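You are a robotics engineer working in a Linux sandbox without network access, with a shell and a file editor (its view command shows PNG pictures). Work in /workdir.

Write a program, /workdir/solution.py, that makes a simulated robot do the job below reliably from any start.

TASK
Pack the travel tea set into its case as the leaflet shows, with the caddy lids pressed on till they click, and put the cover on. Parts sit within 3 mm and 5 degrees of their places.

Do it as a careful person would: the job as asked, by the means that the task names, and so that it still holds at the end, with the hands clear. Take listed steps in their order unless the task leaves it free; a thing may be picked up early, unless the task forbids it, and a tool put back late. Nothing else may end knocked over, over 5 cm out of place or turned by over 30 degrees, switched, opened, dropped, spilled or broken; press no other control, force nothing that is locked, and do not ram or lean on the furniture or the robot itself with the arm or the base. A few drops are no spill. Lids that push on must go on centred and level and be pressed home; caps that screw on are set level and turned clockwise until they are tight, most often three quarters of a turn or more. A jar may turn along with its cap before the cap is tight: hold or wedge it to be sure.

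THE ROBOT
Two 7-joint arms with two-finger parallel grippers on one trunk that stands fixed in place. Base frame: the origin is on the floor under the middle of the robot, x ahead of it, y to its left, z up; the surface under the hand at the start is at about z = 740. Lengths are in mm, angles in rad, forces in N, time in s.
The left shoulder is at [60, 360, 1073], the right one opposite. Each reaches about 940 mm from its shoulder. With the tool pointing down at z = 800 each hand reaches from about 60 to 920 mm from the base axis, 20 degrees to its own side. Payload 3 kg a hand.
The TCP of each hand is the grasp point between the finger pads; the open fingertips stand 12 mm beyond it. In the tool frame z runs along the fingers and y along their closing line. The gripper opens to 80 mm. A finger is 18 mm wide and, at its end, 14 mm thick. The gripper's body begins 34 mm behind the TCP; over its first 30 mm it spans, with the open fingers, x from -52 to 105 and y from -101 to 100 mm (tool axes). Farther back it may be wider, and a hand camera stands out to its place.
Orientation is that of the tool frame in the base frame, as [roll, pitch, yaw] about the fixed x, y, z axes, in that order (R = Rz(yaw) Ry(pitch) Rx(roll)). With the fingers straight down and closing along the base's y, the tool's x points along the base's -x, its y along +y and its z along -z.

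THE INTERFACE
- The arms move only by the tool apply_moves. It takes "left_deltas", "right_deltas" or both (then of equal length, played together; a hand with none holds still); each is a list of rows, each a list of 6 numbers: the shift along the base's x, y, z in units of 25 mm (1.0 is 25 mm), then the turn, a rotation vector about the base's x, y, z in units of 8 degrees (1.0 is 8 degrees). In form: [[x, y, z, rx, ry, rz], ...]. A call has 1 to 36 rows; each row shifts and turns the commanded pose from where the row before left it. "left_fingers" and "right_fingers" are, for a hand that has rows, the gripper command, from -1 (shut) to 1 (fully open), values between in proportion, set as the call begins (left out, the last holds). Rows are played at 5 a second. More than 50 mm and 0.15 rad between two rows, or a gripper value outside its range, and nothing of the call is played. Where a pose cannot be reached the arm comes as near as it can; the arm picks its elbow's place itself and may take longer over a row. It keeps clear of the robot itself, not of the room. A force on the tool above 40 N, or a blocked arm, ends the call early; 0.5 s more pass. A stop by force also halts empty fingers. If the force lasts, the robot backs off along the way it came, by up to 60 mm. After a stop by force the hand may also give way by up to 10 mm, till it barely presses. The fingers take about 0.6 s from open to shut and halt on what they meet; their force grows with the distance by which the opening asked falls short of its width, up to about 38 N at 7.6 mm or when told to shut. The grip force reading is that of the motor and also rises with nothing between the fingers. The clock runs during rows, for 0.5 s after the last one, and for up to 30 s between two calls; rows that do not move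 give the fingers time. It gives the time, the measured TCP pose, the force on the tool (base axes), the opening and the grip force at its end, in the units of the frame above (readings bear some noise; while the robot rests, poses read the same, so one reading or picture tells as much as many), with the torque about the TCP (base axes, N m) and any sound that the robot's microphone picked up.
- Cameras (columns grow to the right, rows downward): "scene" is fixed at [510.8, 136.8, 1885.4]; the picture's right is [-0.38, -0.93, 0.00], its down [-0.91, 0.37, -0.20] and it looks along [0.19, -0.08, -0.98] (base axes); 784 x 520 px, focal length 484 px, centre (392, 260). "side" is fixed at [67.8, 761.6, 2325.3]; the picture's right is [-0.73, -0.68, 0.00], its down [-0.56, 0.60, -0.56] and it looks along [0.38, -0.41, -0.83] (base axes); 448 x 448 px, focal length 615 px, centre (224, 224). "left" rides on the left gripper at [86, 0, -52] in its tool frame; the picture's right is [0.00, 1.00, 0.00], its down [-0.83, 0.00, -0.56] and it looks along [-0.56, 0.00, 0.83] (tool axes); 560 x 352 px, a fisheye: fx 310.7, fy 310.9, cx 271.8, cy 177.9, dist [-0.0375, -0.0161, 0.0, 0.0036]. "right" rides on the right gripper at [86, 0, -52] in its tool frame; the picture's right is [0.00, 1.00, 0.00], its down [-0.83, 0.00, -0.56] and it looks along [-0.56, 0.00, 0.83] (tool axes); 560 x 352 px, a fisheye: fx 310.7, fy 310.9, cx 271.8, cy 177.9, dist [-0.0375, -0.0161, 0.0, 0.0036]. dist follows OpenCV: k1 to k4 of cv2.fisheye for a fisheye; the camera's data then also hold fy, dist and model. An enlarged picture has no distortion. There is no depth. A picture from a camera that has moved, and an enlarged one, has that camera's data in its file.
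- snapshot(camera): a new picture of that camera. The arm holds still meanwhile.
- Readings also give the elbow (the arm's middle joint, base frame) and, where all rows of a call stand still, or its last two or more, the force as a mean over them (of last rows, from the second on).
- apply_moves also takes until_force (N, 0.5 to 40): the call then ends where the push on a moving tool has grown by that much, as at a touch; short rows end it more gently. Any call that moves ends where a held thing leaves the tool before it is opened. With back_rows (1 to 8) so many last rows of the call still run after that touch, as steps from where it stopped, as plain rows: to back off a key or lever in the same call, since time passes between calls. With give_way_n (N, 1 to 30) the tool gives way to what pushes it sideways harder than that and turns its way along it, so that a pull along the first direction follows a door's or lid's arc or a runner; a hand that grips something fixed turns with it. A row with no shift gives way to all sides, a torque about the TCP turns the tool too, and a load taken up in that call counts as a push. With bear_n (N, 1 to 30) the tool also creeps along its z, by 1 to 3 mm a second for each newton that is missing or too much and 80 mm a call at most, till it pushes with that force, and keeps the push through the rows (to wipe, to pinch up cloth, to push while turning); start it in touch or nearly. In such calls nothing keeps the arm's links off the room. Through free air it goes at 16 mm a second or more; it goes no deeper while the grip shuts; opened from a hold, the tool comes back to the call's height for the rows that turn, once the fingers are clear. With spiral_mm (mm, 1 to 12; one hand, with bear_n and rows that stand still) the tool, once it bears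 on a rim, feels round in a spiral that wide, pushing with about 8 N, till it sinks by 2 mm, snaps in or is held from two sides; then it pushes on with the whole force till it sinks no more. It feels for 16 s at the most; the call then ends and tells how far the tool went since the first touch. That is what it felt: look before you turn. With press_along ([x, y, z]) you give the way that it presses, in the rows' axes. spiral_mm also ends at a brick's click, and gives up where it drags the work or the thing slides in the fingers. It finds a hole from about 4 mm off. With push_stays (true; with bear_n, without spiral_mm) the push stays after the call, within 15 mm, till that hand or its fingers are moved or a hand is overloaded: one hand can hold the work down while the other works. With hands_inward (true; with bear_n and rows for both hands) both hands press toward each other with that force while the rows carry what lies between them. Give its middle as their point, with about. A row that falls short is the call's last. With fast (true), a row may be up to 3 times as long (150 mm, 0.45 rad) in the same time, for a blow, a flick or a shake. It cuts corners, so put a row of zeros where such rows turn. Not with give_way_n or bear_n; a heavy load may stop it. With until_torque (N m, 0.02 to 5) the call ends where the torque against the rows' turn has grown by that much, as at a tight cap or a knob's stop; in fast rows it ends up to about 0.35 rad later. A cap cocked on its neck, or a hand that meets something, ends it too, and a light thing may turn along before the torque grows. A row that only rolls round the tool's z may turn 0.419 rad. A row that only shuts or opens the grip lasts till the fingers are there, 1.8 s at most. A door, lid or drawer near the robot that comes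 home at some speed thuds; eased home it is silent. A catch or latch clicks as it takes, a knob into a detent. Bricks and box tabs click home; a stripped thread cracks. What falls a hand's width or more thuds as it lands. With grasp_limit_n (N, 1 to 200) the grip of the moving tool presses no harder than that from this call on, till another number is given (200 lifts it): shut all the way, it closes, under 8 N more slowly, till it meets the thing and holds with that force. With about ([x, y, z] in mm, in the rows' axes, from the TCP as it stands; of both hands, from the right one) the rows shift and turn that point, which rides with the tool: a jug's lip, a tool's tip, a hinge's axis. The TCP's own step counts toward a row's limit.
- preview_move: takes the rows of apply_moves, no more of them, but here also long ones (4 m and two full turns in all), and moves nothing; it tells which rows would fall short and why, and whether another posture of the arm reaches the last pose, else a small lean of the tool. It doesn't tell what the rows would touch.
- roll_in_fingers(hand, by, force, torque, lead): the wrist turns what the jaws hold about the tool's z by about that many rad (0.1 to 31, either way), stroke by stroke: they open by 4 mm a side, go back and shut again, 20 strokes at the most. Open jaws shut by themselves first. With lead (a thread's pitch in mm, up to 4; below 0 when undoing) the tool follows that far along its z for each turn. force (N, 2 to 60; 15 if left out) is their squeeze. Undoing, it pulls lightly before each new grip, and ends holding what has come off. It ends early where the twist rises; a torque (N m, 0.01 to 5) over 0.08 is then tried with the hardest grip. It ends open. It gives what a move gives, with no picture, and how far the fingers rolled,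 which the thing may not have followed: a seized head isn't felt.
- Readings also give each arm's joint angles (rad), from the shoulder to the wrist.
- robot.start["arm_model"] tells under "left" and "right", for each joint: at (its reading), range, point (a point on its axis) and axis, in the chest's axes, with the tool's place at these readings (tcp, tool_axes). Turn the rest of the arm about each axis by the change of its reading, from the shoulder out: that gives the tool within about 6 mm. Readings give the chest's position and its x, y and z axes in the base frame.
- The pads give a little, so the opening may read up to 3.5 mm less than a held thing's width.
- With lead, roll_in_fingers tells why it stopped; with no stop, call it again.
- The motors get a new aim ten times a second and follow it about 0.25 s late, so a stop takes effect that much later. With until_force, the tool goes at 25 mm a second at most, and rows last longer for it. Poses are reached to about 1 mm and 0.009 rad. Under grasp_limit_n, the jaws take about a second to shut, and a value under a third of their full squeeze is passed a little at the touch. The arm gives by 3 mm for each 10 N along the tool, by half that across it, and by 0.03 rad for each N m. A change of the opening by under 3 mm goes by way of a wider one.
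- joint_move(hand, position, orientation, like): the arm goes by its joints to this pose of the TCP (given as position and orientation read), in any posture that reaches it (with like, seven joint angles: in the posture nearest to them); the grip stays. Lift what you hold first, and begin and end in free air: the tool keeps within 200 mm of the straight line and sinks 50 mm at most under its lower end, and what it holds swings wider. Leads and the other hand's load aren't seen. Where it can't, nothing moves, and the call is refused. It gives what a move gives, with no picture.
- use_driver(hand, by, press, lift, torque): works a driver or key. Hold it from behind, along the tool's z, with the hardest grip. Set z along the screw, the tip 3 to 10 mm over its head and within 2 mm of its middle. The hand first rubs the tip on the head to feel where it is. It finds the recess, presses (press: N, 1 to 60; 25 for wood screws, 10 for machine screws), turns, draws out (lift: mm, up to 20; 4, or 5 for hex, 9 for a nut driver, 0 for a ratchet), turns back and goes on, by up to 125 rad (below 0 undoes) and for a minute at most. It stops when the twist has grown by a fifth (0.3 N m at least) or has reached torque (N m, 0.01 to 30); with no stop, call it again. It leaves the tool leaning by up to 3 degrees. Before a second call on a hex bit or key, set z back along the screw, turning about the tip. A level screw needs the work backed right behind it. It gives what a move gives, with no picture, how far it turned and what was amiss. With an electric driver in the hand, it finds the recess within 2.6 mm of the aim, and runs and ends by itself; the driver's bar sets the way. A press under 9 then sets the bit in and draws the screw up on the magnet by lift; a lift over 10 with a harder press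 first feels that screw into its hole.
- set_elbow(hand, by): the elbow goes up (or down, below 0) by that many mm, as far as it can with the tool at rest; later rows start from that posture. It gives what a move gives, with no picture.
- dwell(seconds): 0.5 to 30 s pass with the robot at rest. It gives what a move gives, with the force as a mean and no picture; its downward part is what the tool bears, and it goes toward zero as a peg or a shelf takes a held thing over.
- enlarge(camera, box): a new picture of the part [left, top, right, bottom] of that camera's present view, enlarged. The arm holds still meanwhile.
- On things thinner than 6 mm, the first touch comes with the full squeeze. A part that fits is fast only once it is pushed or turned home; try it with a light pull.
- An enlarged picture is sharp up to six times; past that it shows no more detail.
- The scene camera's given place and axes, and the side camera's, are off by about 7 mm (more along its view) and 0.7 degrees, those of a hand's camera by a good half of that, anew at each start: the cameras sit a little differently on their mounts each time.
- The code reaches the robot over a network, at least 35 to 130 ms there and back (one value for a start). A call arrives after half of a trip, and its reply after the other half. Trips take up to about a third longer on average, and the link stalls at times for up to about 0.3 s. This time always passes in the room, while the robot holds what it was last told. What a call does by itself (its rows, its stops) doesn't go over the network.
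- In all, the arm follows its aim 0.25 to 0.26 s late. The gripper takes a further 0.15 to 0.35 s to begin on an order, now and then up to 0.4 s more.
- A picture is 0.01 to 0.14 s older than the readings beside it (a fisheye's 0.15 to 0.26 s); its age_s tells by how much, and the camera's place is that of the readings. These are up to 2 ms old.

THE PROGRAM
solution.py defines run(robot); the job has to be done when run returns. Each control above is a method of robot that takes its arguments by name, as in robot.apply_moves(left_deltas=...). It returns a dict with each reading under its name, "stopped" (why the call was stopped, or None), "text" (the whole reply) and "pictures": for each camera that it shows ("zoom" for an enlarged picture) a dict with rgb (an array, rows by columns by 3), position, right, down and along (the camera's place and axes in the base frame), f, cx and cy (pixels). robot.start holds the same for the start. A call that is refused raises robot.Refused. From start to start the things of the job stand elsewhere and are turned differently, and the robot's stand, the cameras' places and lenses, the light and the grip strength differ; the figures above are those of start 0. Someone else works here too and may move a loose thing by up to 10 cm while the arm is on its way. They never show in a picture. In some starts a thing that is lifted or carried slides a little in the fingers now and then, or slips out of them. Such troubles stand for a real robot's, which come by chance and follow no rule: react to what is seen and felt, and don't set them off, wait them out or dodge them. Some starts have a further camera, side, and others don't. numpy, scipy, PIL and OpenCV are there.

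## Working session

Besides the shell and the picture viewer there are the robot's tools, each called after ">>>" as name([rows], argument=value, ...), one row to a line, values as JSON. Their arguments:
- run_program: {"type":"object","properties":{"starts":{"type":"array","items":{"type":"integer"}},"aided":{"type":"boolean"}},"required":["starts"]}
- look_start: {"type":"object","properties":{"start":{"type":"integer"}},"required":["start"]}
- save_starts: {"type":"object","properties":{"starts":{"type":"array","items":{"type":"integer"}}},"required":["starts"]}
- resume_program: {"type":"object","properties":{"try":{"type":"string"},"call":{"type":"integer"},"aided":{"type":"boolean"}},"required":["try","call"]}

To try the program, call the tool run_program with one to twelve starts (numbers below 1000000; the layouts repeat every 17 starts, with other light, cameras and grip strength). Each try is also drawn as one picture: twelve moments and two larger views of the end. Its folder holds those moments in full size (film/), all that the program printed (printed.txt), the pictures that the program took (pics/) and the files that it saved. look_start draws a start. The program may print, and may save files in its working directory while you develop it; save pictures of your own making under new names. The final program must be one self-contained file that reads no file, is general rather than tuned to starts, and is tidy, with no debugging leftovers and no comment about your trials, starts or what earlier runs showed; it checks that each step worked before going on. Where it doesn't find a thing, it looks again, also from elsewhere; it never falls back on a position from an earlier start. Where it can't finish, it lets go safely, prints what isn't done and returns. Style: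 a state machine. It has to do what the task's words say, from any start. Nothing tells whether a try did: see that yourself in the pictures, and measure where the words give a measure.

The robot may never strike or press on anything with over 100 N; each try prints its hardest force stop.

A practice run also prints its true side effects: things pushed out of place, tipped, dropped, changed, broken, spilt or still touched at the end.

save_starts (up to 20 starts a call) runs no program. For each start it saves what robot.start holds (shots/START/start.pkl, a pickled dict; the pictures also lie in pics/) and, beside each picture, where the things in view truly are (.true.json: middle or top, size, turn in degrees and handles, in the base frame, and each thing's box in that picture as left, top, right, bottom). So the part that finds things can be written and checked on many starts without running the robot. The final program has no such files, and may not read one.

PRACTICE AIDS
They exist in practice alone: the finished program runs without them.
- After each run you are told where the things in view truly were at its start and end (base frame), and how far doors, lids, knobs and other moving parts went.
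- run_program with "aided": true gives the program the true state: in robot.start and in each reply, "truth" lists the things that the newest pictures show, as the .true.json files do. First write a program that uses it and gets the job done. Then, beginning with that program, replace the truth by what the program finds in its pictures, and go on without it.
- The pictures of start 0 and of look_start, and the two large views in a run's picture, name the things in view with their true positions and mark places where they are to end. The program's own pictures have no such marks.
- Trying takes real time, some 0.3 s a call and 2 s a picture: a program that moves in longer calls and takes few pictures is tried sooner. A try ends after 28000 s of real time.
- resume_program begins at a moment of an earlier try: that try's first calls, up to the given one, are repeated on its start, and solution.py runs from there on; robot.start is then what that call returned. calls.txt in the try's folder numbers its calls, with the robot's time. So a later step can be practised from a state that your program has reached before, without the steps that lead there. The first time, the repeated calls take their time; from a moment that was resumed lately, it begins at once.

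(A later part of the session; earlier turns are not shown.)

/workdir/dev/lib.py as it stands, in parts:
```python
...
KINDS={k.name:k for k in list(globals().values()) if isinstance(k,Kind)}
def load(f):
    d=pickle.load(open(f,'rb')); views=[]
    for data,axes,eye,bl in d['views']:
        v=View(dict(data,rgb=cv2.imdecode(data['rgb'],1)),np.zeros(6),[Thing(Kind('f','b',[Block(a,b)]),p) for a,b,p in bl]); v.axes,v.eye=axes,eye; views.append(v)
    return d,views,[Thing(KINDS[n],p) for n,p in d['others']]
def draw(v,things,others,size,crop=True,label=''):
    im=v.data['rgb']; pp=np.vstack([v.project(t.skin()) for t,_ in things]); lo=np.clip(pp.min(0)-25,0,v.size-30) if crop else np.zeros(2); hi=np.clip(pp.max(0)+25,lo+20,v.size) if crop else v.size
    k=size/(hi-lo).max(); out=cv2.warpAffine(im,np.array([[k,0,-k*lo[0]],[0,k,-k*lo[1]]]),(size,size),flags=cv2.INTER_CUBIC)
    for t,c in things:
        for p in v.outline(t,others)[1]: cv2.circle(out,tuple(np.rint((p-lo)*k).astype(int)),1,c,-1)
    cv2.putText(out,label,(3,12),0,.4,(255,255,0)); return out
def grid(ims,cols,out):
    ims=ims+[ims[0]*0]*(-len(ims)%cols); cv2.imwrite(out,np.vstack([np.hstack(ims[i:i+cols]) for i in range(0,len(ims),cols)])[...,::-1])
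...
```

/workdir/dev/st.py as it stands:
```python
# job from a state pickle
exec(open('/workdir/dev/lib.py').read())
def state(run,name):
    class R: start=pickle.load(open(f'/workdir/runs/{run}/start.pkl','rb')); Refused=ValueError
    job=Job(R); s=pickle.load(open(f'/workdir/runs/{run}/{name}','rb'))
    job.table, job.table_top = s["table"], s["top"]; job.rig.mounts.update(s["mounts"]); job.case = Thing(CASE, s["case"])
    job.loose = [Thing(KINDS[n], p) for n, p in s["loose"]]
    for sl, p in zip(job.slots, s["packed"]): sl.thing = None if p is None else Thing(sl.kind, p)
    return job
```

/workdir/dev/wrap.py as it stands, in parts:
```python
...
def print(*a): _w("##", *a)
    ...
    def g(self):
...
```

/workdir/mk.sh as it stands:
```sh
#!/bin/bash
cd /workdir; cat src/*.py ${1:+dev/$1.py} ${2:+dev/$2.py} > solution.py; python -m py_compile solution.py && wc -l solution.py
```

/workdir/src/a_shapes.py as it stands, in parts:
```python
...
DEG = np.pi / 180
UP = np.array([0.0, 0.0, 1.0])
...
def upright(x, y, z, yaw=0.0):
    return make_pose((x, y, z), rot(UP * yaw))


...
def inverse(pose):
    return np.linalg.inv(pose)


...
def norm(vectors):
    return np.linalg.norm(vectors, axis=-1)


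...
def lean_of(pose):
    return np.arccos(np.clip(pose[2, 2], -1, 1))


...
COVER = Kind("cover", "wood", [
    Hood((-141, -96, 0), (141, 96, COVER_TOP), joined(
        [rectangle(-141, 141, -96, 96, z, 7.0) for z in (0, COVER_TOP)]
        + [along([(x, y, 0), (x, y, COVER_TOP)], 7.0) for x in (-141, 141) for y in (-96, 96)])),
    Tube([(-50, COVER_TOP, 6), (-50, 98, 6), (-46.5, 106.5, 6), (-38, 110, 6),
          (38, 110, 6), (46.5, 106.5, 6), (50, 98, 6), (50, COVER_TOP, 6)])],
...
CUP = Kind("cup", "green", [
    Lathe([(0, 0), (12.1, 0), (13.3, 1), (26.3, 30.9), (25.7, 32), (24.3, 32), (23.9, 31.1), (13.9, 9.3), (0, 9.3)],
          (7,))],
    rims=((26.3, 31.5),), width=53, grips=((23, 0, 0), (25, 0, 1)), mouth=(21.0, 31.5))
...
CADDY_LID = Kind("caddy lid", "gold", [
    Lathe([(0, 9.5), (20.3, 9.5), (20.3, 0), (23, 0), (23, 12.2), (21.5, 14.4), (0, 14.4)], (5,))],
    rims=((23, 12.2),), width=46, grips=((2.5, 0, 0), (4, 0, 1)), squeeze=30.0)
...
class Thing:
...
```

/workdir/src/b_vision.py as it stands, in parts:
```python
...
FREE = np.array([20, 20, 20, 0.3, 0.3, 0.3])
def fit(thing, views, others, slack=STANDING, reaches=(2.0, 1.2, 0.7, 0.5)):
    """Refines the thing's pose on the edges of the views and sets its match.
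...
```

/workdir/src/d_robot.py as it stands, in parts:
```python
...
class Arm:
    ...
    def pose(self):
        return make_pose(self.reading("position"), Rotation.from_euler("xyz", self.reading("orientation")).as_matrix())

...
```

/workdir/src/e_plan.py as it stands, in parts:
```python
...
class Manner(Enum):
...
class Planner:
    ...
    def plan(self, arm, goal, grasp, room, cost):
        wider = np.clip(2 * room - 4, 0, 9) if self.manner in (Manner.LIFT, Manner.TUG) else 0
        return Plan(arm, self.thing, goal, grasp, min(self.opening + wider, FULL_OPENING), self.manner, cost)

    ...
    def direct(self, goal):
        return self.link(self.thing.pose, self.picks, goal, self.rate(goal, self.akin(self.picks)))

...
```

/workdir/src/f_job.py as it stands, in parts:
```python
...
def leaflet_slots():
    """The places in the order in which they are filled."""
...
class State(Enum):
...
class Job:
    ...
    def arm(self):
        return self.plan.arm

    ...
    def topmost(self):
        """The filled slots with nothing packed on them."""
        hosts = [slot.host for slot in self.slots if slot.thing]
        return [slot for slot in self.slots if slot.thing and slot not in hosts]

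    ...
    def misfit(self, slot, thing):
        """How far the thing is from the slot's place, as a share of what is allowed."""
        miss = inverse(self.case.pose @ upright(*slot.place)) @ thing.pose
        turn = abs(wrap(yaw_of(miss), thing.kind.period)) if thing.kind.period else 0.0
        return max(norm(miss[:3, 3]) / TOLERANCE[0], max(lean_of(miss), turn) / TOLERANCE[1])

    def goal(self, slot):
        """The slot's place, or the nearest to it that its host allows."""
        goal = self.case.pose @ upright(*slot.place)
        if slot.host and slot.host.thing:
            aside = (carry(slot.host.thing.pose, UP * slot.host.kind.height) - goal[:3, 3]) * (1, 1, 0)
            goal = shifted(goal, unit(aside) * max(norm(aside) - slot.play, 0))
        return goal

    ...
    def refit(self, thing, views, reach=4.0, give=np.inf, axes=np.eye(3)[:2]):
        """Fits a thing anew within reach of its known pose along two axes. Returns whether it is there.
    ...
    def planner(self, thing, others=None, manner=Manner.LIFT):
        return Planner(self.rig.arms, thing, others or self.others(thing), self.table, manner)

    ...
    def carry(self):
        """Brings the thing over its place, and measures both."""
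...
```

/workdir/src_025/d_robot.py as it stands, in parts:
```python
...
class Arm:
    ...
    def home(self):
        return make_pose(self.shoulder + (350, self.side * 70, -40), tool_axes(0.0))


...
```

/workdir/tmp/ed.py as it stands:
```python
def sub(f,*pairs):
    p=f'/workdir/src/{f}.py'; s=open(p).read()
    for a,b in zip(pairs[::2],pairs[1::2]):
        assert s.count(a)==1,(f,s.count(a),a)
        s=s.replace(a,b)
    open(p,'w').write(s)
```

>>> run_program(starts=[109])

```text
start 109: the program ran to its end; ended at 65 s after 20 calls; force stops 0; side effects: none; picture: runs/027_start109/film.png
truly, at the start (base frame, mm): tea case middle [774.0, -58.0, 758.0], turned -98.0 degrees; small teapot middle [922.0, -302.0, 765.0], turned -82.0 degrees; tall infuser middle [941.0, -447.0, 761.0], turned -124.0 degrees; small teapot lid middle [837.0, -279.0, 753.0], turned -95.0 degrees; tea pitcher middle [813.0, -371.0, 769.0], turned -107.0 degrees; shallow strainer middle [833.0, -469.0, 753.0], turned -112.0 degrees; tasting cup middle [661.0, 155.0, 756.0], turned -81.0 degrees; tasting cup middle [667.0, 241.0, 756.0], turned -78.0 degrees; tasting cup middle [634.0, 348.0, 756.0], turned -74.0 degrees; tasting cup middle [744.0, 161.0, 756.0], turned -100.0 degrees; tasting cup middle [771.0, 242.0, 756.0], turned -87.0 degrees; tasting cup middle [756.0, 354.0, 756.0], turned -82.0 degrees; red tea caddy middle [622.0, -191.0, 769.0], turned -85.0 degrees; blue tea caddy middle [758.0, -297.0, 769.0], turned -79.0 degrees; tea scoop middle [678.0, -452.0, 749.0], turned 9.0 degrees; case cover middle [918.0, 271.0, 799.0], turned -90.0 degrees
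truly, at the end (base frame, mm): tea case middle [774.0, -58.0, 758.0], turned -98.0 degrees; small teapot middle [922.0, -302.0, 765.0], turned -82.0 degrees; tall infuser middle [941.0, -447.0, 761.0], turned -124.0 degrees; small teapot lid middle [837.0, -279.0, 753.0], turned -95.0 degrees; tea pitcher middle [813.0, -371.0, 769.0], turned -107.0 degrees; shallow strainer middle [833.0, -469.0, 753.0], turned -112.0 degrees; tasting cup middle [661.0, 155.0, 756.0], turned -81.0 degrees; tasting cup middle [667.0, 241.0, 756.0], turned -78.0 degrees; tasting cup middle [634.0, 348.0, 756.0], turned -74.0 degrees; tasting cup middle [744.0, 161.0, 756.0], turned -100.0 degrees; tasting cup middle [771.0, 242.0, 756.0], turned -87.0 degrees; tasting cup middle [756.0, 354.0, 756.0], turned -82.0 degrees; red tea caddy middle [622.0, -191.0, 769.0], turned -85.0 degrees; blue tea caddy middle [758.0, -297.0, 769.0], turned -79.0 degrees; tea scoop middle [678.0, -452.0, 749.0], turned 9.0 degrees; case cover middle [918.0, 271.0, 799.0], turned -90.0 degrees
```

```bash
cd /workdir; cut -c1-220 runs/027_start109/log.txt; cat runs/027_start109/texts.txt | cut -c1-250
```

```text
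  c1 t2.4 l n9 d[105.8 221.1 -43.4] -> [ 701.2  361.4 1004.7] ytl[ 0.   0.1 -0.1] F[ 0.5 -0.4 -0.1] w80.1 g0.0 j[0.1, 0.3, -0.1] {'left_fingers': 1.0}  
  c2 t4.6 l n1 d[0. 0. 0.] -> [ 410.   430.2 1033.1] ytl[-0.1 -0.3  0.1] F[ 0.7 -0.9  0.5] w80.1 g0.1 j[-0.1, -0.6, -0.1] {'hand': 'left', 'position': [410.1, 430.1, 1033.1], 'like': [0.0, 0.0, 0.0, 2.2, 0.0, 0.9, 0.0], 
  c3 t8.4 r n16 d[377.6 327.7 -33.8] -> [ 699.9 -360.2 1004. ] ytl[-0.1  0.2 -0.1] F[-0.8  0.2  0.2] w79.9 g0.1 j[-0.4, 0.4, 0.5] {'right_fingers': 1.0}  
  c4 t10.7 r n1 d[0. 0. 0.] -> [ 409.5 -430.5 1033.5] ytl[-0.1  0.1  0.2] F[-0.3 -0.1  0.1] w79.9 g0.1 j[-0.1, -0.6, -0.1] {'hand': 'right', 'position': [410.1, -429.9, 1033.1], 'like': [0.0, 0.0, 0.0, 2.2, 0.0, 0.9, 0.0
  c5 t13.1 l n1 d[0. 0. 0.] -> [ 700.4  360.  1002.9] ytl[ 0.2  0.  -0.1] F[-0.3  1.2  0. ] w80.1 g0.0 j[-0.0, 0.3, 0.0] {'hand': 'left', 'position': [700.1, 360.1, 1003.0999999999999], 'like': [0.0, 0.0, 0.0, 2.2, 0.0, 
## left ready [-0.014, 0.339, 0.014, 1.791, -0.003, 1.012, 0.005] [241.6, 360.5, 1340.2]
  c6 t17.9 l n1 d[0. 0. 0.] -> [800.2 200.8 949.4] ytl[ 0.3  0.  -0.1] F[ 0.9 -0.7  0. ] w80.1 g0.0 j[-2.3, -1.1, 2.0] {'hand': 'left', 'position': [800.0, 200.0, 950.0], 'orientation': [3.141592653589793, 0, 3.141592653
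## flipped True [-2.332, -1.124, 2.026, 1.127, 0.967, 1.396, -0.154] [320.0, 193.5, 1177.2]
  c7 t19.9 l n7 d[-100.1  159.3   53.7] -> [ 700.8  361.1 1004. ] ytl[-0.4  0.   0.1] F[ 0.4 -0.1  0. ] w80.1 g0.0 j[-2.1, -0.9, 1.8] {'left_fingers': 1.0}  
  c8 t23.8 l n1 d[0. 0. 0.] -> [ 409.8  430.2 1033. ] ytl[ 0.2  0.1 -0.1] F[-0.3  0.  -0.3] w80.1 g0.1 j[-0.1, -0.6, -0.1] {'hand': 'left', 'position': [410.1, 430.1, 1033.1], 'like': [0.0, 0.0, 0.0, 2.2, 0.0, 0.9, 0.0],
## home [-0.127, -0.553, -0.07, 2.714, -0.042, 0.984, -0.161] [-36.3, 352.2, 1386.1]
  c9 t26.1 l n1 d[0. 0. 0.] -> [ 700.3  359.8 1003. ] ytl[ 0.3  0.1 -0.1] F[0.8 1.1 0.3] w80.1 g0.2 j[-0.0, 0.3, 0.0] {'hand': 'left', 'position': [700.1, 360.1, 1003.0999999999999], 'like': [0.0, 0.0, 0.0, 2.2, 0.0, 0.9
## left ready [-0.024, 0.34, 0.026, 1.789, -0.007, 1.014, 0.009] [243.3, 360.6, 1344.2]
  c10 t31.1 l n1 d[0. 0. 0.] -> [779.7 299.8 950.4] ytl[ 0.   0.3 -0. ] F[ 0.2  0.3 -0.1] w80.1 g0.0 j[2.5, -1.0, -2.1] {'hand': 'left', 'position': [780.0, 300.0, 950.0], 'orientation': [3.141592653589793, 0, 3.14159265
## flipped True [2.539, -0.967, -2.105, 1.367, -0.833, 1.276, 0.478] [333.6, 460.5, 1216.3]
  c11 t32.6 l n5 d[-79.6  60.3  52.7] -> [ 701.1  358.5 1003.4] ytl[-0.  -0.4 -0. ] F[0.  0.5 0.1] w80.1 g0.0 j[2.2, -0.7, -1.9] {'left_fingers': 1.0}  
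  c12 t37.1 l n1 d[0. 0. 0.] -> [ 410.   429.7 1032.7] ytl[ 0.   0.1 -0. ] F[-0.2 -0.4 -0.9] w80.1 g0.1 j[-0.1, -0.6, -0.1] {'hand': 'left', 'position': [410.1, 430.1, 1033.1], 'like': [0.0, 0.0, 0.0, 2.2, 0.0, 0.9, 0.0]
## home [-0.122, -0.553, -0.073, 2.714, -0.047, 0.983, -0.159] [-36.9, 349.8, 1388.6]
  c13 t39.5 r n1 d[0. 0. 0.] -> [ 700.4 -359.1 1003.5] ytl[-0.2 -0.2 -0. ] F[0.4 0.4 0.3] w79.9 g0.0 j[-0.0, 0.3, 0.0] {'hand': 'right', 'position': [700.1, -359.9, 1003.0999999999999], 'like': [0.0, 0.0, 0.0, 2.2, 0.0, 
## right ready [-0.019, 0.337, 0.023, 1.792, -0.009, 1.009, 0.01] [245.6, -359.9, 1341.4]
  c14 t44.3 r n1 d[0. 0. 0.] -> [ 799.6 -200.   949.6] ytl[ 0.1 -0.1 -0.2] F[-0.4  0.6  0.1] w79.9 g0.0 j[-2.3, -1.1, 2.0] {'hand': 'right', 'position': [800.0, -200.0, 950.0], 'orientation': [3.141592653589793, 0, 3.141
## flipped True [-2.321, -1.136, 2.004, 1.129, 0.984, 1.405, -0.162] [320.6, -190.2, 1174.5]
  c15 t46.2 r n7 d[ -99.5 -159.9   53.5] -> [ 700.4 -360.9 1003.6] ytl[-0.2  0.1  0.2] F[ 0.1 -0.1  0. ] w79.9 g0.1 j[-2.1, -0.9, 1.8] {'right_fingers': 1.0}  
  c16 t50.2 r n1 d[0. 0. 0.] -> [ 410.2 -429.7 1033. ] ytl[-0.3 -0.2  0. ] F[ 0.7  0.4 -0.6] w79.9 g0.1 j[-0.1, -0.6, -0.1] {'hand': 'right', 'position': [410.1, -429.9, 1033.1], 'like': [0.0, 0.0, 0.0, 2.2, 0.0, 0.9, 0.
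## home [-0.127, -0.557, -0.068, 2.716, -0.044, 0.979, -0.157] [-36.6, -353.8, 1385.3]
  c17 t53.2 r n1 d[0. 0. 0.] -> [ 699.4 -360.4 1003.7] ytl[ 0.1 -0.2 -0.1] F[-0.1 -0.2  0.5] w79.9 g0.1 j[-0.0, 0.3, 0.0] {'hand': 'right', 'position': [700.1, -359.9, 1003.0999999999999], 'like': [0.0, 0.0, 0.0, 2.2, 0.
## right ready [-0.023, 0.335, 0.024, 1.796, -0.01, 1.009, 0.003] [239.9, -363.6, 1343.4]
  c18 t58.0 r n1 d[0. 0. 0.] -> [ 779.7 -300.2  949.8] ytl[ 0.1  0.1 -0.2] F[-0.1 -0.1  0.6] w79.9 g0.0 j[2.5, -1.0, -2.1] {'hand': 'right', 'position': [780.0, -300.0, 950.0], 'orientation': [3.141592653589793, 0, 3.141
## flipped True [2.541, -0.958, -2.115, 1.372, -0.827, 1.265, 0.475] [335.6, -459.8, 1218.7]
  c19 t60.3 r n5 d[-79.6 -59.7  53.3] -> [ 702.1 -360.4 1005.3] ytl[-0.3  0.   0.3] F[-0.6 -0.6  0.1] w79.9 g0.0 j[2.2, -0.7, -1.9] {'right_fingers': 1.0}  
  c20 t65.0 r n1 d[0. 0. 0.] -> [ 410.9 -429.9 1033.2] ytl[-0.2  0.2  0.1] F[0.6 0.5 0.1] w79.9 g0.1 j[-0.3, -0.6, 0.1] {'hand': 'right', 'position': [410.1, -429.9, 1033.1], 'like': [0.0, 0.0, 0.0, 2.2, 0.0, 0.9, 0.0], 
## home [-0.291, -0.552, 0.093, 2.71, 0.059, 0.986, -0.243] [-29.3, -324.7, 1385.5]
```

```bash
cd /workdir; grep -h "^## inspect" runs/025_*/log.txt | cut -c1-250; cat > tmp/i1.py <<'E'
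exec(open('/workdir/dev/st.py').read())
for run in sorted(glob.glob('/workdir/runs/025_*')):
    fs=sorted(glob.glob(run+'/s*_inspect.pkl'))
    if not fs: continue
    job=state(os.path.basename(run),os.path.basename(fs[-1]))
    for s in job.topmost():
        if job.misfit(s,s.thing)>.6:
            m=inverse(job.case.pose@upright(*s.place))@s.thing.pose; print(run[14:],s.name,m[:3,3],round(lean_of(m)/DEG,1))
E
python tmp/i1.py; grep -h "^## upper\|^## strainer\|^## infuser\|^## teapot lid" runs/025_start10[0-4]/log.txt | cut -c1-100
```

```text
## inspect True ['scoop 0.34', 'upper cup 0.43', 'upper cup 0.96', 'upper cup 0.23', 'lid of th 0.30', 'lid of th 0.43', 'strainer 0.57', 'teapot li 0.15']
## inspect True ['scoop 0.27', 'upper cup 0.56', 'upper cup 0.32', 'upper cup 0.65', 'lid of th 0.18', 'lid of th 0.22', 'strainer 0.84', 'teapot li 0.07']
## inspect True ['scoop 0.23', 'upper cup 0.58', 'upper cup 0.33', 'upper cup 0.70', 'lid of th 0.16', 'lid of th 0.21', 'strainer 0.85', 'teapot li 0.10']
## inspect True ['scoop 0.26', 'upper cup 0.60', 'upper cup 0.36', 'upper cup 0.69', 'lid of th 0.16', 'lid of th 0.21', 'strainer 0.85', 'teapot li 0.11']
## inspect True ['scoop 0.21', 'upper cup 0.56', 'upper cup 0.31', 'upper cup 0.65', 'lid of th 0.16', 'lid of th 0.23', 'strainer 0.87', 'teapot li 0.10']
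## inspect True ['scoop 0.27', 'upper cup 0.60', 'upper cup 0.33', 'upper cup 0.70', 'lid of th 0.16', 'lid of th 0.20', 'strainer 0.85', 'teapot li 0.12']
## inspect True ['scoop 0.18', 'upper cup 0.18', 'upper cup 0.17', 'upper cup 0.55', 'lid of th 0.48', 'lid of th 0.33', 'strainer 0.47', 'teapot li 0.05']
## inspect True ['scoop 0.34', 'upper cup 0.46', 'upper cup 0.86', 'upper cup 0.03', 'lid of th 0.48', 'lid of th 0.32', 'strainer 0.41', 'teapot li 0.29']
## inspect True ['scoop 0.38', 'upper cup 0.13', 'upper cup 0.46', 'upper cup 0.21', 'lid of th 0.10', 'lid of th 0.52', 'strainer 0.16', 'teapot li 0.24']
## inspect True ['scoop 0.20', 'upper cup 0.59', 'upper cup 0.18', 'upper cup 0.56', 'lid of th 0.48', 'lid of th 0.69', 'strainer 0.32', 'teapot li 0.05']
## inspect True ['scoop 0.42', 'upper cup 0.17', 'upper cup 0.51', 'upper cup 0.08', 'lid of th 0.44', 'lid of th 0.38', 'strainer 0.42', 'teapot li 0.67']
## inspect True ['scoop 0.27', 'upper cup 0.39', 'upper cup 0.21', 'upper cup 0.36', 'lid of th 0.39', 'lid of th 0.66', 'strainer 0.38', 'teapot li 0.24']
## inspect True ['scoop 0.39', 'upper cup 0.57', 'upper cup 0.30', 'upper cup 0.47', 'lid of th 0.38', 'lid of th 0.63', 'strainer 0.42', 'teapot li 0.46']
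## inspect True ['scoop 0.35', 'upper cup 0.05', 'upper cup 0.22', 'upper cup 0.20', 'lid of th 0.40', 'lid of th 0.41', 'strainer 0.41', 'teapot li 0.09']
## inspect True ['scoop 0.11', 'upper cup 0.10', 'upper cup 0.17', 'upper cup 0.14', 'lid of th 0.25', 'lid of th 0.39', 'strainer 0.14', 'teapot li 0.63']
025_start100 upper cup 2 [ 2.67 -1.08  0.  ] 0.0
025_start101 upper cup 3 [ 0.61 -2.01  0.  ] 0.0
025_start101 strainer [-2.25  1.22 -0.  ] 0.0
025_start103 upper cup 2 [-1.91 -1.72  0.  ] 0.0
025_start105 lid of the red caddy [-1.32  1.2   0.13] 3.5
025_start106 teapot lid [0.46 1.94 0.  ] 0.0
025_start107 lid of the red caddy [-0.4  -0.2  -0.44] 3.3
025_start108 lid of the red caddy [ 0.58  0.74 -0.83] 3.1
025_start111 teapot lid [-0.28  1.85 -0.  ] 0.0
## upper cup 1 [-0.5 -0.8  0. ] 0.0 75.3 m0.72 
## upper cup 2 [ 0.6 -0.7  0. ] 0.0 67.5 m0.70 
## upper cup 3 [0.1 0.6 0. ] 0.0 52.4 m0.76 
## strainer [-0.3  0.9 -0. ] 0.0 119.9 m0.87 
## infuser [-0.6 -0.2  0. ] 0.0 120.3 m0.88 
## teapot lid [-0.5 -0.4  0. ] 0.0 82.3 m0.85 
## upper cup 1 [-0.8 -1.2  0. ] 0.0 67.6 m0.76 
## upper cup 2 [0.6 0.7 0. ] 0.0 67.3 m0.69 
## upper cup 3 [ 0.3 -1.8  0. ] 0.0 45.2 m0.71 
## strainer [-1.8  1.3  0. ] 0.0 119.7 m0.89 
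## infuser [-0.4 -0.2  0. ] 0.0 120.2 m0.84 
## teapot lid [-0.3 -0.7  0. ] 0.0 75.0 m0.87 
## upper cup 1 [0.2 0.3 0. ] 0.0 67.3 m0.80 
## upper cup 2 [-0.   0.5  0. ] 0.0 60.1 m0.81 
## upper cup 3 [0.9 1.2 0. ] 0.0 59.9 m0.82 
## strainer [ 0.2 -0.1 -0. ] 0.0 120.1 m0.74 
## infuser [ 0.4 -0.9  0. ] 0.0 97.4 m0.76 
## teapot lid [ 0.1 -0.9  0. ] 0.0 74.7 m0.74 
## upper cup 1 [ 1.3 -0.   0. ] 0.0 60.0 m0.68 
## upper cup 2 [-1.6 -1.3  0. ] 0.0 37.4 m0.59 
## upper cup 3 [-0.2  0.2  0. ] 0.0 60.0 m0.69 
## strainer [-1.4  0.3  0. ] 0.0 120.1 m0.85 
## infuser [ 0.9 -0.3  0. ] 0.0 120.0 m0.85 
## teapot lid [1.1 0.  0. ] 0.0 104.8 m0.91 
## upper cup 1 [ 0.1 -0.2  0. ] 0.0 67.6 m0.84 
## upper cup 2 [1.1 1.  0. ] 0.0 60.0 m0.81 
## upper cup 3 [-0.7 -0.1  0. ] 0.0 45.0 m0.78 
## strainer [0.5 0.  0. ] 0.0 112.6 m0.83 
## infuser [0.1 0.6 0. ] 0.0 119.8 m0.85 
## teapot lid [0.5 0.3 0. ] 0.0 82.5 m0.86 
```

```bash
cd /workdir; cat > tmp/i2.py <<'E'
exec(open('/workdir/dev/st.py').read())
ims=[]
for run in sorted(glob.glob('/workdir/runs/025_*')):
    fs=sorted(glob.glob(run+'/f*_inspect_cup.pkl'))[:3]+sorted(glob.glob(run+'/f*_inspect_strainer.pkl'))[:1]
    if not fs: continue
    case=pickle.load(open(sorted(glob.glob(run+'/f*_inspect_case.pkl'))[0],'rb'))['after']; out=[]
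    for f in fs:
        d,views,others=load(f); k=KINDS[d['kind']]; t=Thing(k,d['after']); a=fit(t,views,others); p=t.pose
        b=fit(t,views,others,FREE,(3,2,1.2,.7,.5,.5))
        sl=min([s for s in leaflet_slots() if s.kind is k and s.host],key=lambda s:norm(carry(case,np.array(s.place))-t.position)); g=inverse(case@upright(*sl.place))
        out.append(f"{(g@p)[:2,3].round(1)} m{a:.2f}>{b:.2f} mid{(carry(g,t.middle)-UP*k.height/2).round(1)} l{lean_of(t.pose)/DEG:.1f}")
        if run[-3:] in('100','103') and k is CUP: ims+=[draw(v,[(t,(255,0,255))],others,300) for v in views]
    print(run[-3:],' | '.join(out))
grid(ims,6,'tmp/a.png')
E
python tmp/i2.py
```

```text
100 [-0.5 -1.2] m0.60>0.66 mid[-0.3 -1.   0.9] l0.3 | [ 2.7 -1.1] m0.66>0.71 mid[ 3.1 -1.3  0.7] l2.2 | [0.6 0.4] m0.78>0.82 mid[0.5 0.4 0.8] l1.0 | [-0.4  1.7] m0.87>0.85 mid[-0.4  1.7 -0.1] l0.9
101 [-0.7 -1.5] m0.63>0.62 mid[-0.9 -1.3  0.7] l1.6 | [0.9 0.1] m0.65>0.67 mid[1.2 0.2 1. ] l1.1 | [ 0.6 -1.9] m0.81>0.79 mid[ 0.6 -1.8  0.6] l1.3 | [-2.2  1.2] m0.80>0.82 mid[-2.1  1.3 -0.5] l0.7
102 [0.5 0.2] m0.63>0.69 mid[0.4 0.2 1.3] l0.9 | [-0.1  0.5] m0.70>0.75 mid[-0.2  0.4  0.9] l1.3 | [1.1 1.2] m0.75>0.83 mid[0.9 1.3 1. ] l0.9 | [-1.3  0.6] m0.86>0.85 mid[-1.3  0.7 -0. ] l0.9
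103 [ 1.3 -0.2] m0.61>0.67 mid[ 1.3 -0.1  1.2] l0.9 | [-1.9 -1.7] m0.62>0.69 mid[-1.7 -1.5  1.1] l0.8 | [0.1 0. ] m0.76>0.82 mid[-0.   0.1  0.8] l0.9 | [-1.2 -0.1] m0.78>0.81 mid[-1.2  0.  -0.4] l0.4
104 [ 0.1 -0.4] m0.68>0.74 mid[ 0.2 -0.2  0.9] l0.6 | [1.1 0.9] m0.77>0.78 mid[1.1 1.  0.7] l0.4 | [-0.6 -0.3] m0.86>0.85 mid[-0.6 -0.2  0.4] l0.6 | [0.4 0.3] m0.91>0.92 mid[ 0.5  0.3 -0.1] l0.5
105 [0.6 1.7] m0.66>0.75 mid[0.8 1.7 0.8] l1.2 | [0.3 0.4] m0.70>0.79 mid[0.4 0.7 0.7] l0.6 | [0.7 1.5] m0.79>0.87 mid[0.5 2.  0.9] l0.8 | [-0.9 -0.2] m0.90>0.89 mid[-1.2 -0.   0.4] l0.9
106 [-0.1  0.5] m0.67>0.69 mid[-0.1  0.7  0.3] l0.9 | [0.4 1.5] m0.81>0.79 mid[0.6 1.4 0.3] l0.8 | [0.2 0.1] m0.93>0.91 mid[0.2 0.2 0.3] l0.6 | [1.2 0.3] m0.94>0.94 mid[ 1.2  0.4 -0.1] l0.6
107 [1.  0.6] m0.79>0.72 mid[ 0.7  1.6 -0.6] l3.9 | [ 0.2 -0.6] m0.79>0.80 mid[ 0.3 -0.7  0.3] l0.8 | [ 0.6 -0.9] m0.85>0.86 mid[ 0.5 -0.8  0.4] l0.7 | [ 1.1 -0.3] m0.91>0.94 mid[ 1.2 -0.2 -0.1] l0.5
108 [1.5 0.8] m0.64>0.72 mid[1.1 0.7 1.2] l1.9 | [ 0.6 -0.7] m0.76>0.76 mid[ 0.5 -0.5  0.8] l1.0 | [0.6 1.3] m0.87>0.85 mid[0.6 1.5 0.4] l0.7 | [1.2 0.2] m0.89>0.88 mid[ 1.3  0.4 -0.2] l0.7
110 [-0.1  0.1] m0.65>0.67 mid[0.1 0.2 0.9] l0.1 | [ 0.1 -0.6] m0.71>0.75 mid[ 0.4 -0.7  0.8] l1.8 | [0.5 0.3] m0.85>0.83 mid[0.5 0.4 0.4] l0.4 | [ 0.7 -1. ] m0.75>0.78 mid[ 0.8 -1.  -0.3] l0.3
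111 [0.3 0.1] m0.77>0.73 mid[0.4 0.1 0.5] l0.3 | [-0.4  0.4] m0.80>0.79 mid[-0.3  0.2  0.4] l1.3 | [-0.3 -0.3] m0.82>0.80 mid[-0.3 -0.3  0.2] l0.4 | [0.4 0.1] m0.91>0.93 mid[ 0.6  0.3 -0.5] l0.4
```

View /workdir/tmp/a.png

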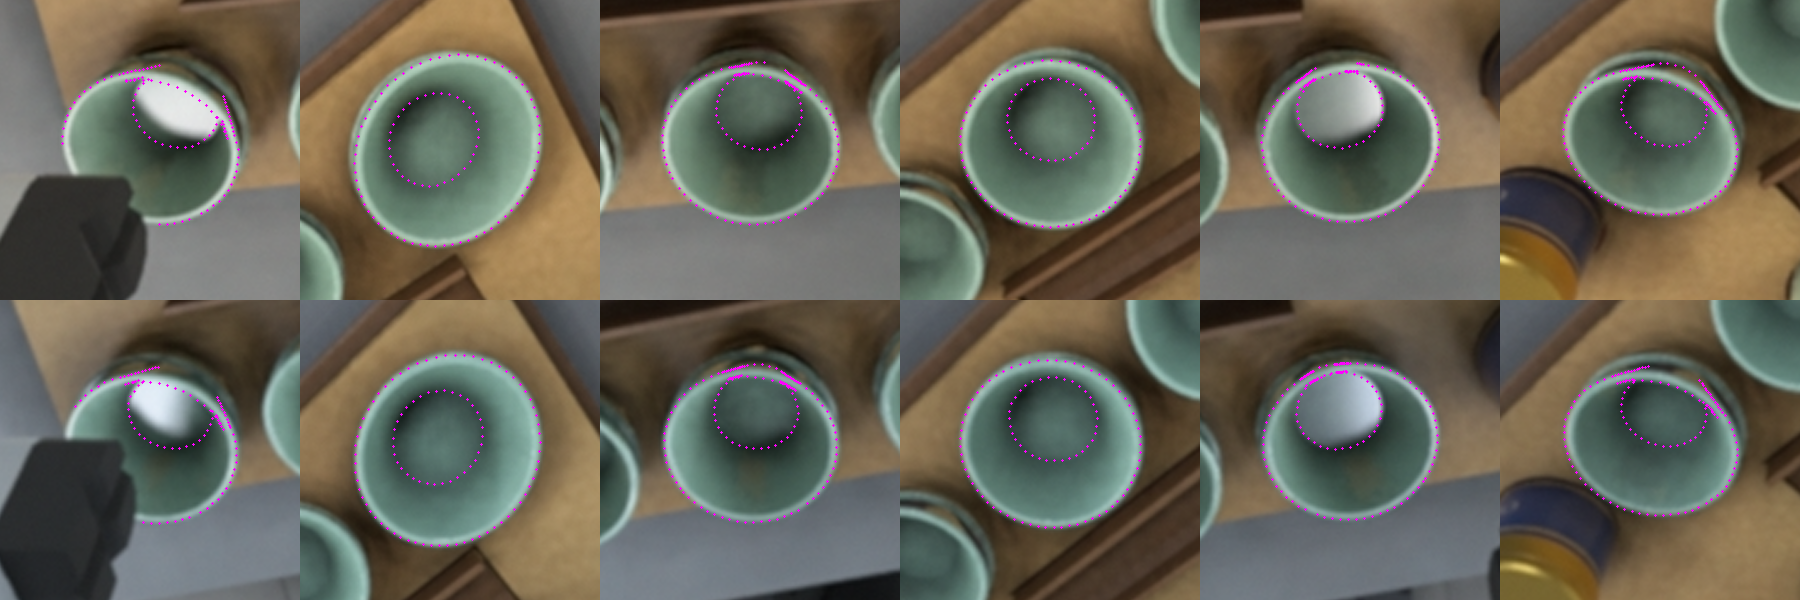

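```bash
cd /workdir/tmp && cat > e1.py <<'E'
from ed import sub
sub('f_job','''    def candidates(self, slot):''','''    def sets_anew(self, slot, thing):
        """Whether a thing sits near enough to the limit of its place to be taken up again; this is counted."""
        misfit = self.misfit(slot, thing)
        if misfit < (1.0 if thing.kind in (CADDY_LID, COVER) else 0.8) or slot.corrections >= 2:
            return False
        slot.corrections += 1
        return misfit > 1.3 or bool(self.planner(thing).direct(self.goal(slot)))

    def candidates(self, slot):''','''        if not self.refit(thing, [view], 4.0 if self.plan.manner is Manner.LIFT else 12.0, 2.0):
''','''        reach = 4.0 if self.plan.manner is Manner.LIFT else 12.0
        if not self.refit(thing, [view], reach, np.inf if thing.kind is CADDY_LID and self.clicked else 2.0):
''','''        if not slot:
            return State.CHOOSE
        if self.misfit(slot, thing) > (1.0 if thing.kind in (CADDY_LID, COVER) else 0.8) and slot.corrections < 2:
            slot.corrections += 1
        else:
            self.loose.remove(thing)
''','''        if slot and not self.sets_anew(slot, thing):
            self.loose.remove(thing)
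''','''            if not there or self.misfit(slot, slot.thing) > 1 and slot.corrections < 2:
''','''            if not there or self.sets_anew(slot, slot.thing):
''','''                slot.thing, self.inspected = None, False
                slot.corrections += 1
''','''                slot.thing, self.inspected = None, False
''','''        clicked, left = self.rig.readings["heard"], arm.pose[2, 3] - home[2, 3]
''','''        self.clicked, left = bool(self.rig.readings["heard"]), arm.pose[2, 3] - home[2, 3]
''','''        if not clicked and left > 2.0:''','''        if not self.clicked and left > 2.0:''')
E
python e1.py; cd ..; cat dev/drop.py dev/drv8.py; grep -h -A3 "^SEAT lid" runs/025_start10[03]/log.txt | cut -c1-200 | head -5;  grep -h -B3 "^RELEASE lid" runs/025_start10[034]/log.txt | cut -c1-240
```

```text
# dev only: lets things fall on purpose, to practise the recovery
import random as _random
_DROP = dict(p=0.6, again=0.0, seen=set(), last=None, kinds=None)
_move = Arm.move
_travel = Job.travel
def _tv(self, arm, target, opening=None):
    held = self.held if self.plan and arm is self.arm else None
    key = self.slot.name if self.slot else held and held.kind.name
    if held and not held.toppled and _D["state"] == "carry" and (not _DROP["kinds"] or held.kind in _DROP["kinds"]) and _random.random() < (_DROP["again"] if key in _DROP["seen"] else _DROP["p"]):
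        _DROP["seen"].add(key)
        def mv(a, *stops, opening=None, stride=32.0, rest=2):
            poses = a.route(stops, stride); rows = [difference(q, p) / ROW_UNITS for p, q in zip(poses, poses[1:])] + [np.zeros(6)] * 4
            k = _random.randint(3, len(rows) - 4); a.apply(rows[:min(k, 36)]); k > 36 and a.apply(rows[36:k]); a.apply(rows[k:k + 4], a.width + 9); a.apply(np.zeros((3, 6)), 0.0)
            _DROP["last"] = held; _w("  DROPPED", held.kind.name, k, len(rows))
            raise Trouble("dropped on purpose")
        Arm.move = mv
        try: _travel(self, arm, target, opening)
        finally: Arm.move = _move
    if held: _DROP["seen"].add(key)
    _travel(self, arm, target, opening)
Job.travel = _tv


# dev driver: parts of the job in another order, with things dropped on purpose
exec(open("/workdir/dev/drop.py").read())
_DROP.update(p=0.85, again=0.45); _D["cap"] = 50
def _ticket():
    for i in range(1000):
        try: os.mkdir(f"/workdir/tmp/tickets/{i}"); return i
        except FileExistsError: pass
        except OSError: return _random.randrange(12)
_init = Job.__init__
def _ini(self, robot):
    _init(self, robot)
    pick = [0, 1, 2, 3, 0, 2, 3, 0, 1, 2, 3, 0][_ticket() % 12]; _w("VARIANT", pick)
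    first = [(3, 4), (5, 6), (7, 8, 9), (10,)][pick]
    for s in self.slots: s.step -= 20 * (s.step in first)
    order = sorted(self.slots, key=lambda s: s.step); cover = self.slots[-1]
    Job.open_slots = lambda self: [s for s in order if not s.thing]
    if pick == 3:
        _DROP.update(p=1.0, again=0.8); Job.inspect = lambda self: (setattr(self, "inspected", True), State.CHOOSE)[1]
        _miss = Job.missing; Job.case_plan = Job.early_plan = lambda self: None
        _fca = Job.find_case_again
        def fca(self, search):
            Job.missing = lambda self: [COVER]
            try: _fca(self, search)
            finally: Job.missing = _miss
        Job.find_case_again = fca
        _ch = Job.choose; Job.choose = lambda self: State.FINISH if cover.thing else _ch(self)
    Job.case_plan = Job.early_plan = lambda self: None
Job.__init__ = _ini
SEAT lid of the blue caddy
  c218 t401.2 r n2 d[-3.4  0.4 -9.5] -> [ 730.7 -163.3  837.1] ytl[48.9 14.1 -0.1] F[-0.3  0.3  0.4] w45.3 g25.2 {'until_force': 8.0}  
  c219 t402.3 r n2 d[-0.2 -0.2 -1.2] -> [ 730.4 -163.3  836.8] ytl[49.  14.1 -0.1] F[ 0.8  0.4 -0.1] w45.3 g25.0   
  c220 t403.2 r n2 d[ 0.1 -0.2 -0.9] -> [ 730.1 -163.6  835.5] ytl[49.  14.1 -0.1] F[-0.1  0.3 -0.9] w45.3 g25.0   
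--
  c219 t402.3 r n2 d[-0.2 -0.2 -1.2] -> [ 730.4 -163.3  836.8] ytl[49.  14.1 -0.1] F[ 0.8  0.4 -0.1] w45.3 g25.0   
  c220 t403.2 r n2 d[ 0.1 -0.2 -0.9] -> [ 730.1 -163.6  835.5] ytl[49.  14.1 -0.1] F[-0.1  0.3 -0.9] w45.3 g25.0   
  c221 t404.5 r n5 d[  0.    0.  -14.1] -> [ 729.4 -163.9  829.9] ytl[49.  14.1 -0.1] F[ 0.4 -0.2  0.2] w45.3 g24.6 {'until_force': 6.0} STOP row 3 (right hand): the force on the tool changed by as much as w 
RELEASE lid of the blue caddy
--
  c243 t438.6 r n2 d[ 0.5 -0.6  1.1] -> [ 828.8 -169.8  834.7] ytl[48.9 -0.2  0. ] F[ 0.3  0.4 -0.8] w44.8 g25.1   
  c244 t439.5 r n2 d[ 0.3 -0.7  0.1] -> [ 829.3 -170.9  834.4] ytl[48.9 -0.2  0. ] F[-0.4  0.3  0.2] w44.8 g24.6   
  c245 t441.1 r n5 d[  0.    0.  -14.1] -> [ 828.5 -170.8  823.1] ytl[48.9 -0.2  0. ] F[0.9 1.1 3.1] w44.8 g24.7 {'until_force': 6.0}  ['heard: snap']
RELEASE lid of the red caddy
--
  c212 t396.6 r n3 d[  0.9   2.  -13.4] -> [ 692.3 -171.4  833.8] ytl[14.9 -0.2  0.3] F[ 0.7  0.7 -1.1] w44.7 g22.3 {'until_force': 8.0}  
  c213 t397.7 r n2 d[-0.9 -0.4  0.7] -> [ 691.5 -171.8  834. ] ytl[14.9 -0.1  0.3] F[-0.6 -0.6 -1. ] w44.7 g22.2   
  c214 t399.4 r n5 d[  0.   0. -14.] -> [ 691.1 -171.4  822.6] ytl[15.3  0.1  0.5] F[-1.9 -0.1  3.3] w44.7 g22.0 {'until_force': 6.0}  ['heard: snap']
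RELEASE lid of the blue caddy
--
  c228 t424.3 r n2 d[  0.7  -0.4 -10.3] -> [ 792.3 -174.5  835.1] ytl[135.2  -0.3   0.2] F[-0.9 -0.2  0.4] w45.1 g21.7 {'until_force': 8.0}  
  c229 t425.5 r n2 d[-0.1  0.6 -0.2] -> [ 792.1 -173.5  834.7] ytl[135.2  -0.3   0.2] F[-1.  -0.6 -0.4] w45.1 g21.9   
  c230 t427.1 r n5 d[  0.    0.  -14.3] -> [ 791.5 -173.   822.6] ytl[135.2  -0.2   0.3] F[-2.1  0.1  3.6] w45.1 g22.0 {'until_force': 6.0}  ['heard: snap']
RELEASE lid of the red caddy
--
  c192 t387.3 r n2 d[-0.7 -0.2 -0. ] -> [ 723.5 -155.9  835.4] ytl[46.7  8.  -0.2] F[-0.4 -0.8  0. ] w44.7 g31.0   
  c193 t388.2 r n2 d[ 0.7  0.1 -0.1] -> [ 724.8 -155.3  835. ] ytl[46.7  8.  -0.2] F[0.1 0.  0.6] w44.7 g30.9   
  c194 t390.0 r n5 d[  0.    0.  -14.2] -> [ 724.4 -155.3  823.5] ytl[46.7  8.  -0.2] F[ 0.7 -0.1  0.7] w44.7 g30.9 {'until_force': 6.0} STOP row 5 (right hand): the force on the tool changed by as much as w ['heard: snap']
RELEASE lid of the blue caddy
--
  c206 t410.7 r n2 d[  1.4  -0.2 -11.2] -> [ 824.6 -154.6  835.9] ytl[136.8   8.2  -0.5] F[-0.5  0.2 -0.7] w44.5 g31.0 {'until_force': 8.0}  
  c207 t411.8 r n2 d[-0.3 -0.8  0.3] -> [ 824.2 -155.7  835.8] ytl[136.8   8.2  -0.5] F[ 0.5  0.2 -0.1] w44.5 g30.7   
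  c208 t413.3 r n5 d[  0.    0.  -14.1] -> [ 823.7 -155.1  823.8] ytl[136.8   8.2  -0.5] F[-0.8  1.   3.3] w44.5 g31.1 {'until_force': 6.0}  ['heard: snap']
RELEASE lid of the red caddy
```

```bash
cd /workdir; sed -i 's/k = _random.randint(3, len(rows) - 4)/k = _random.randint(min(3, len(rows) - 4), len(rows) - 4)/' dev/drop.py; ./mk.sh wrap; python -m pyflakes solution.py 2>/dev/null | head; awk 'length>120' src/*.py
```

```text
2341 solution.py
```

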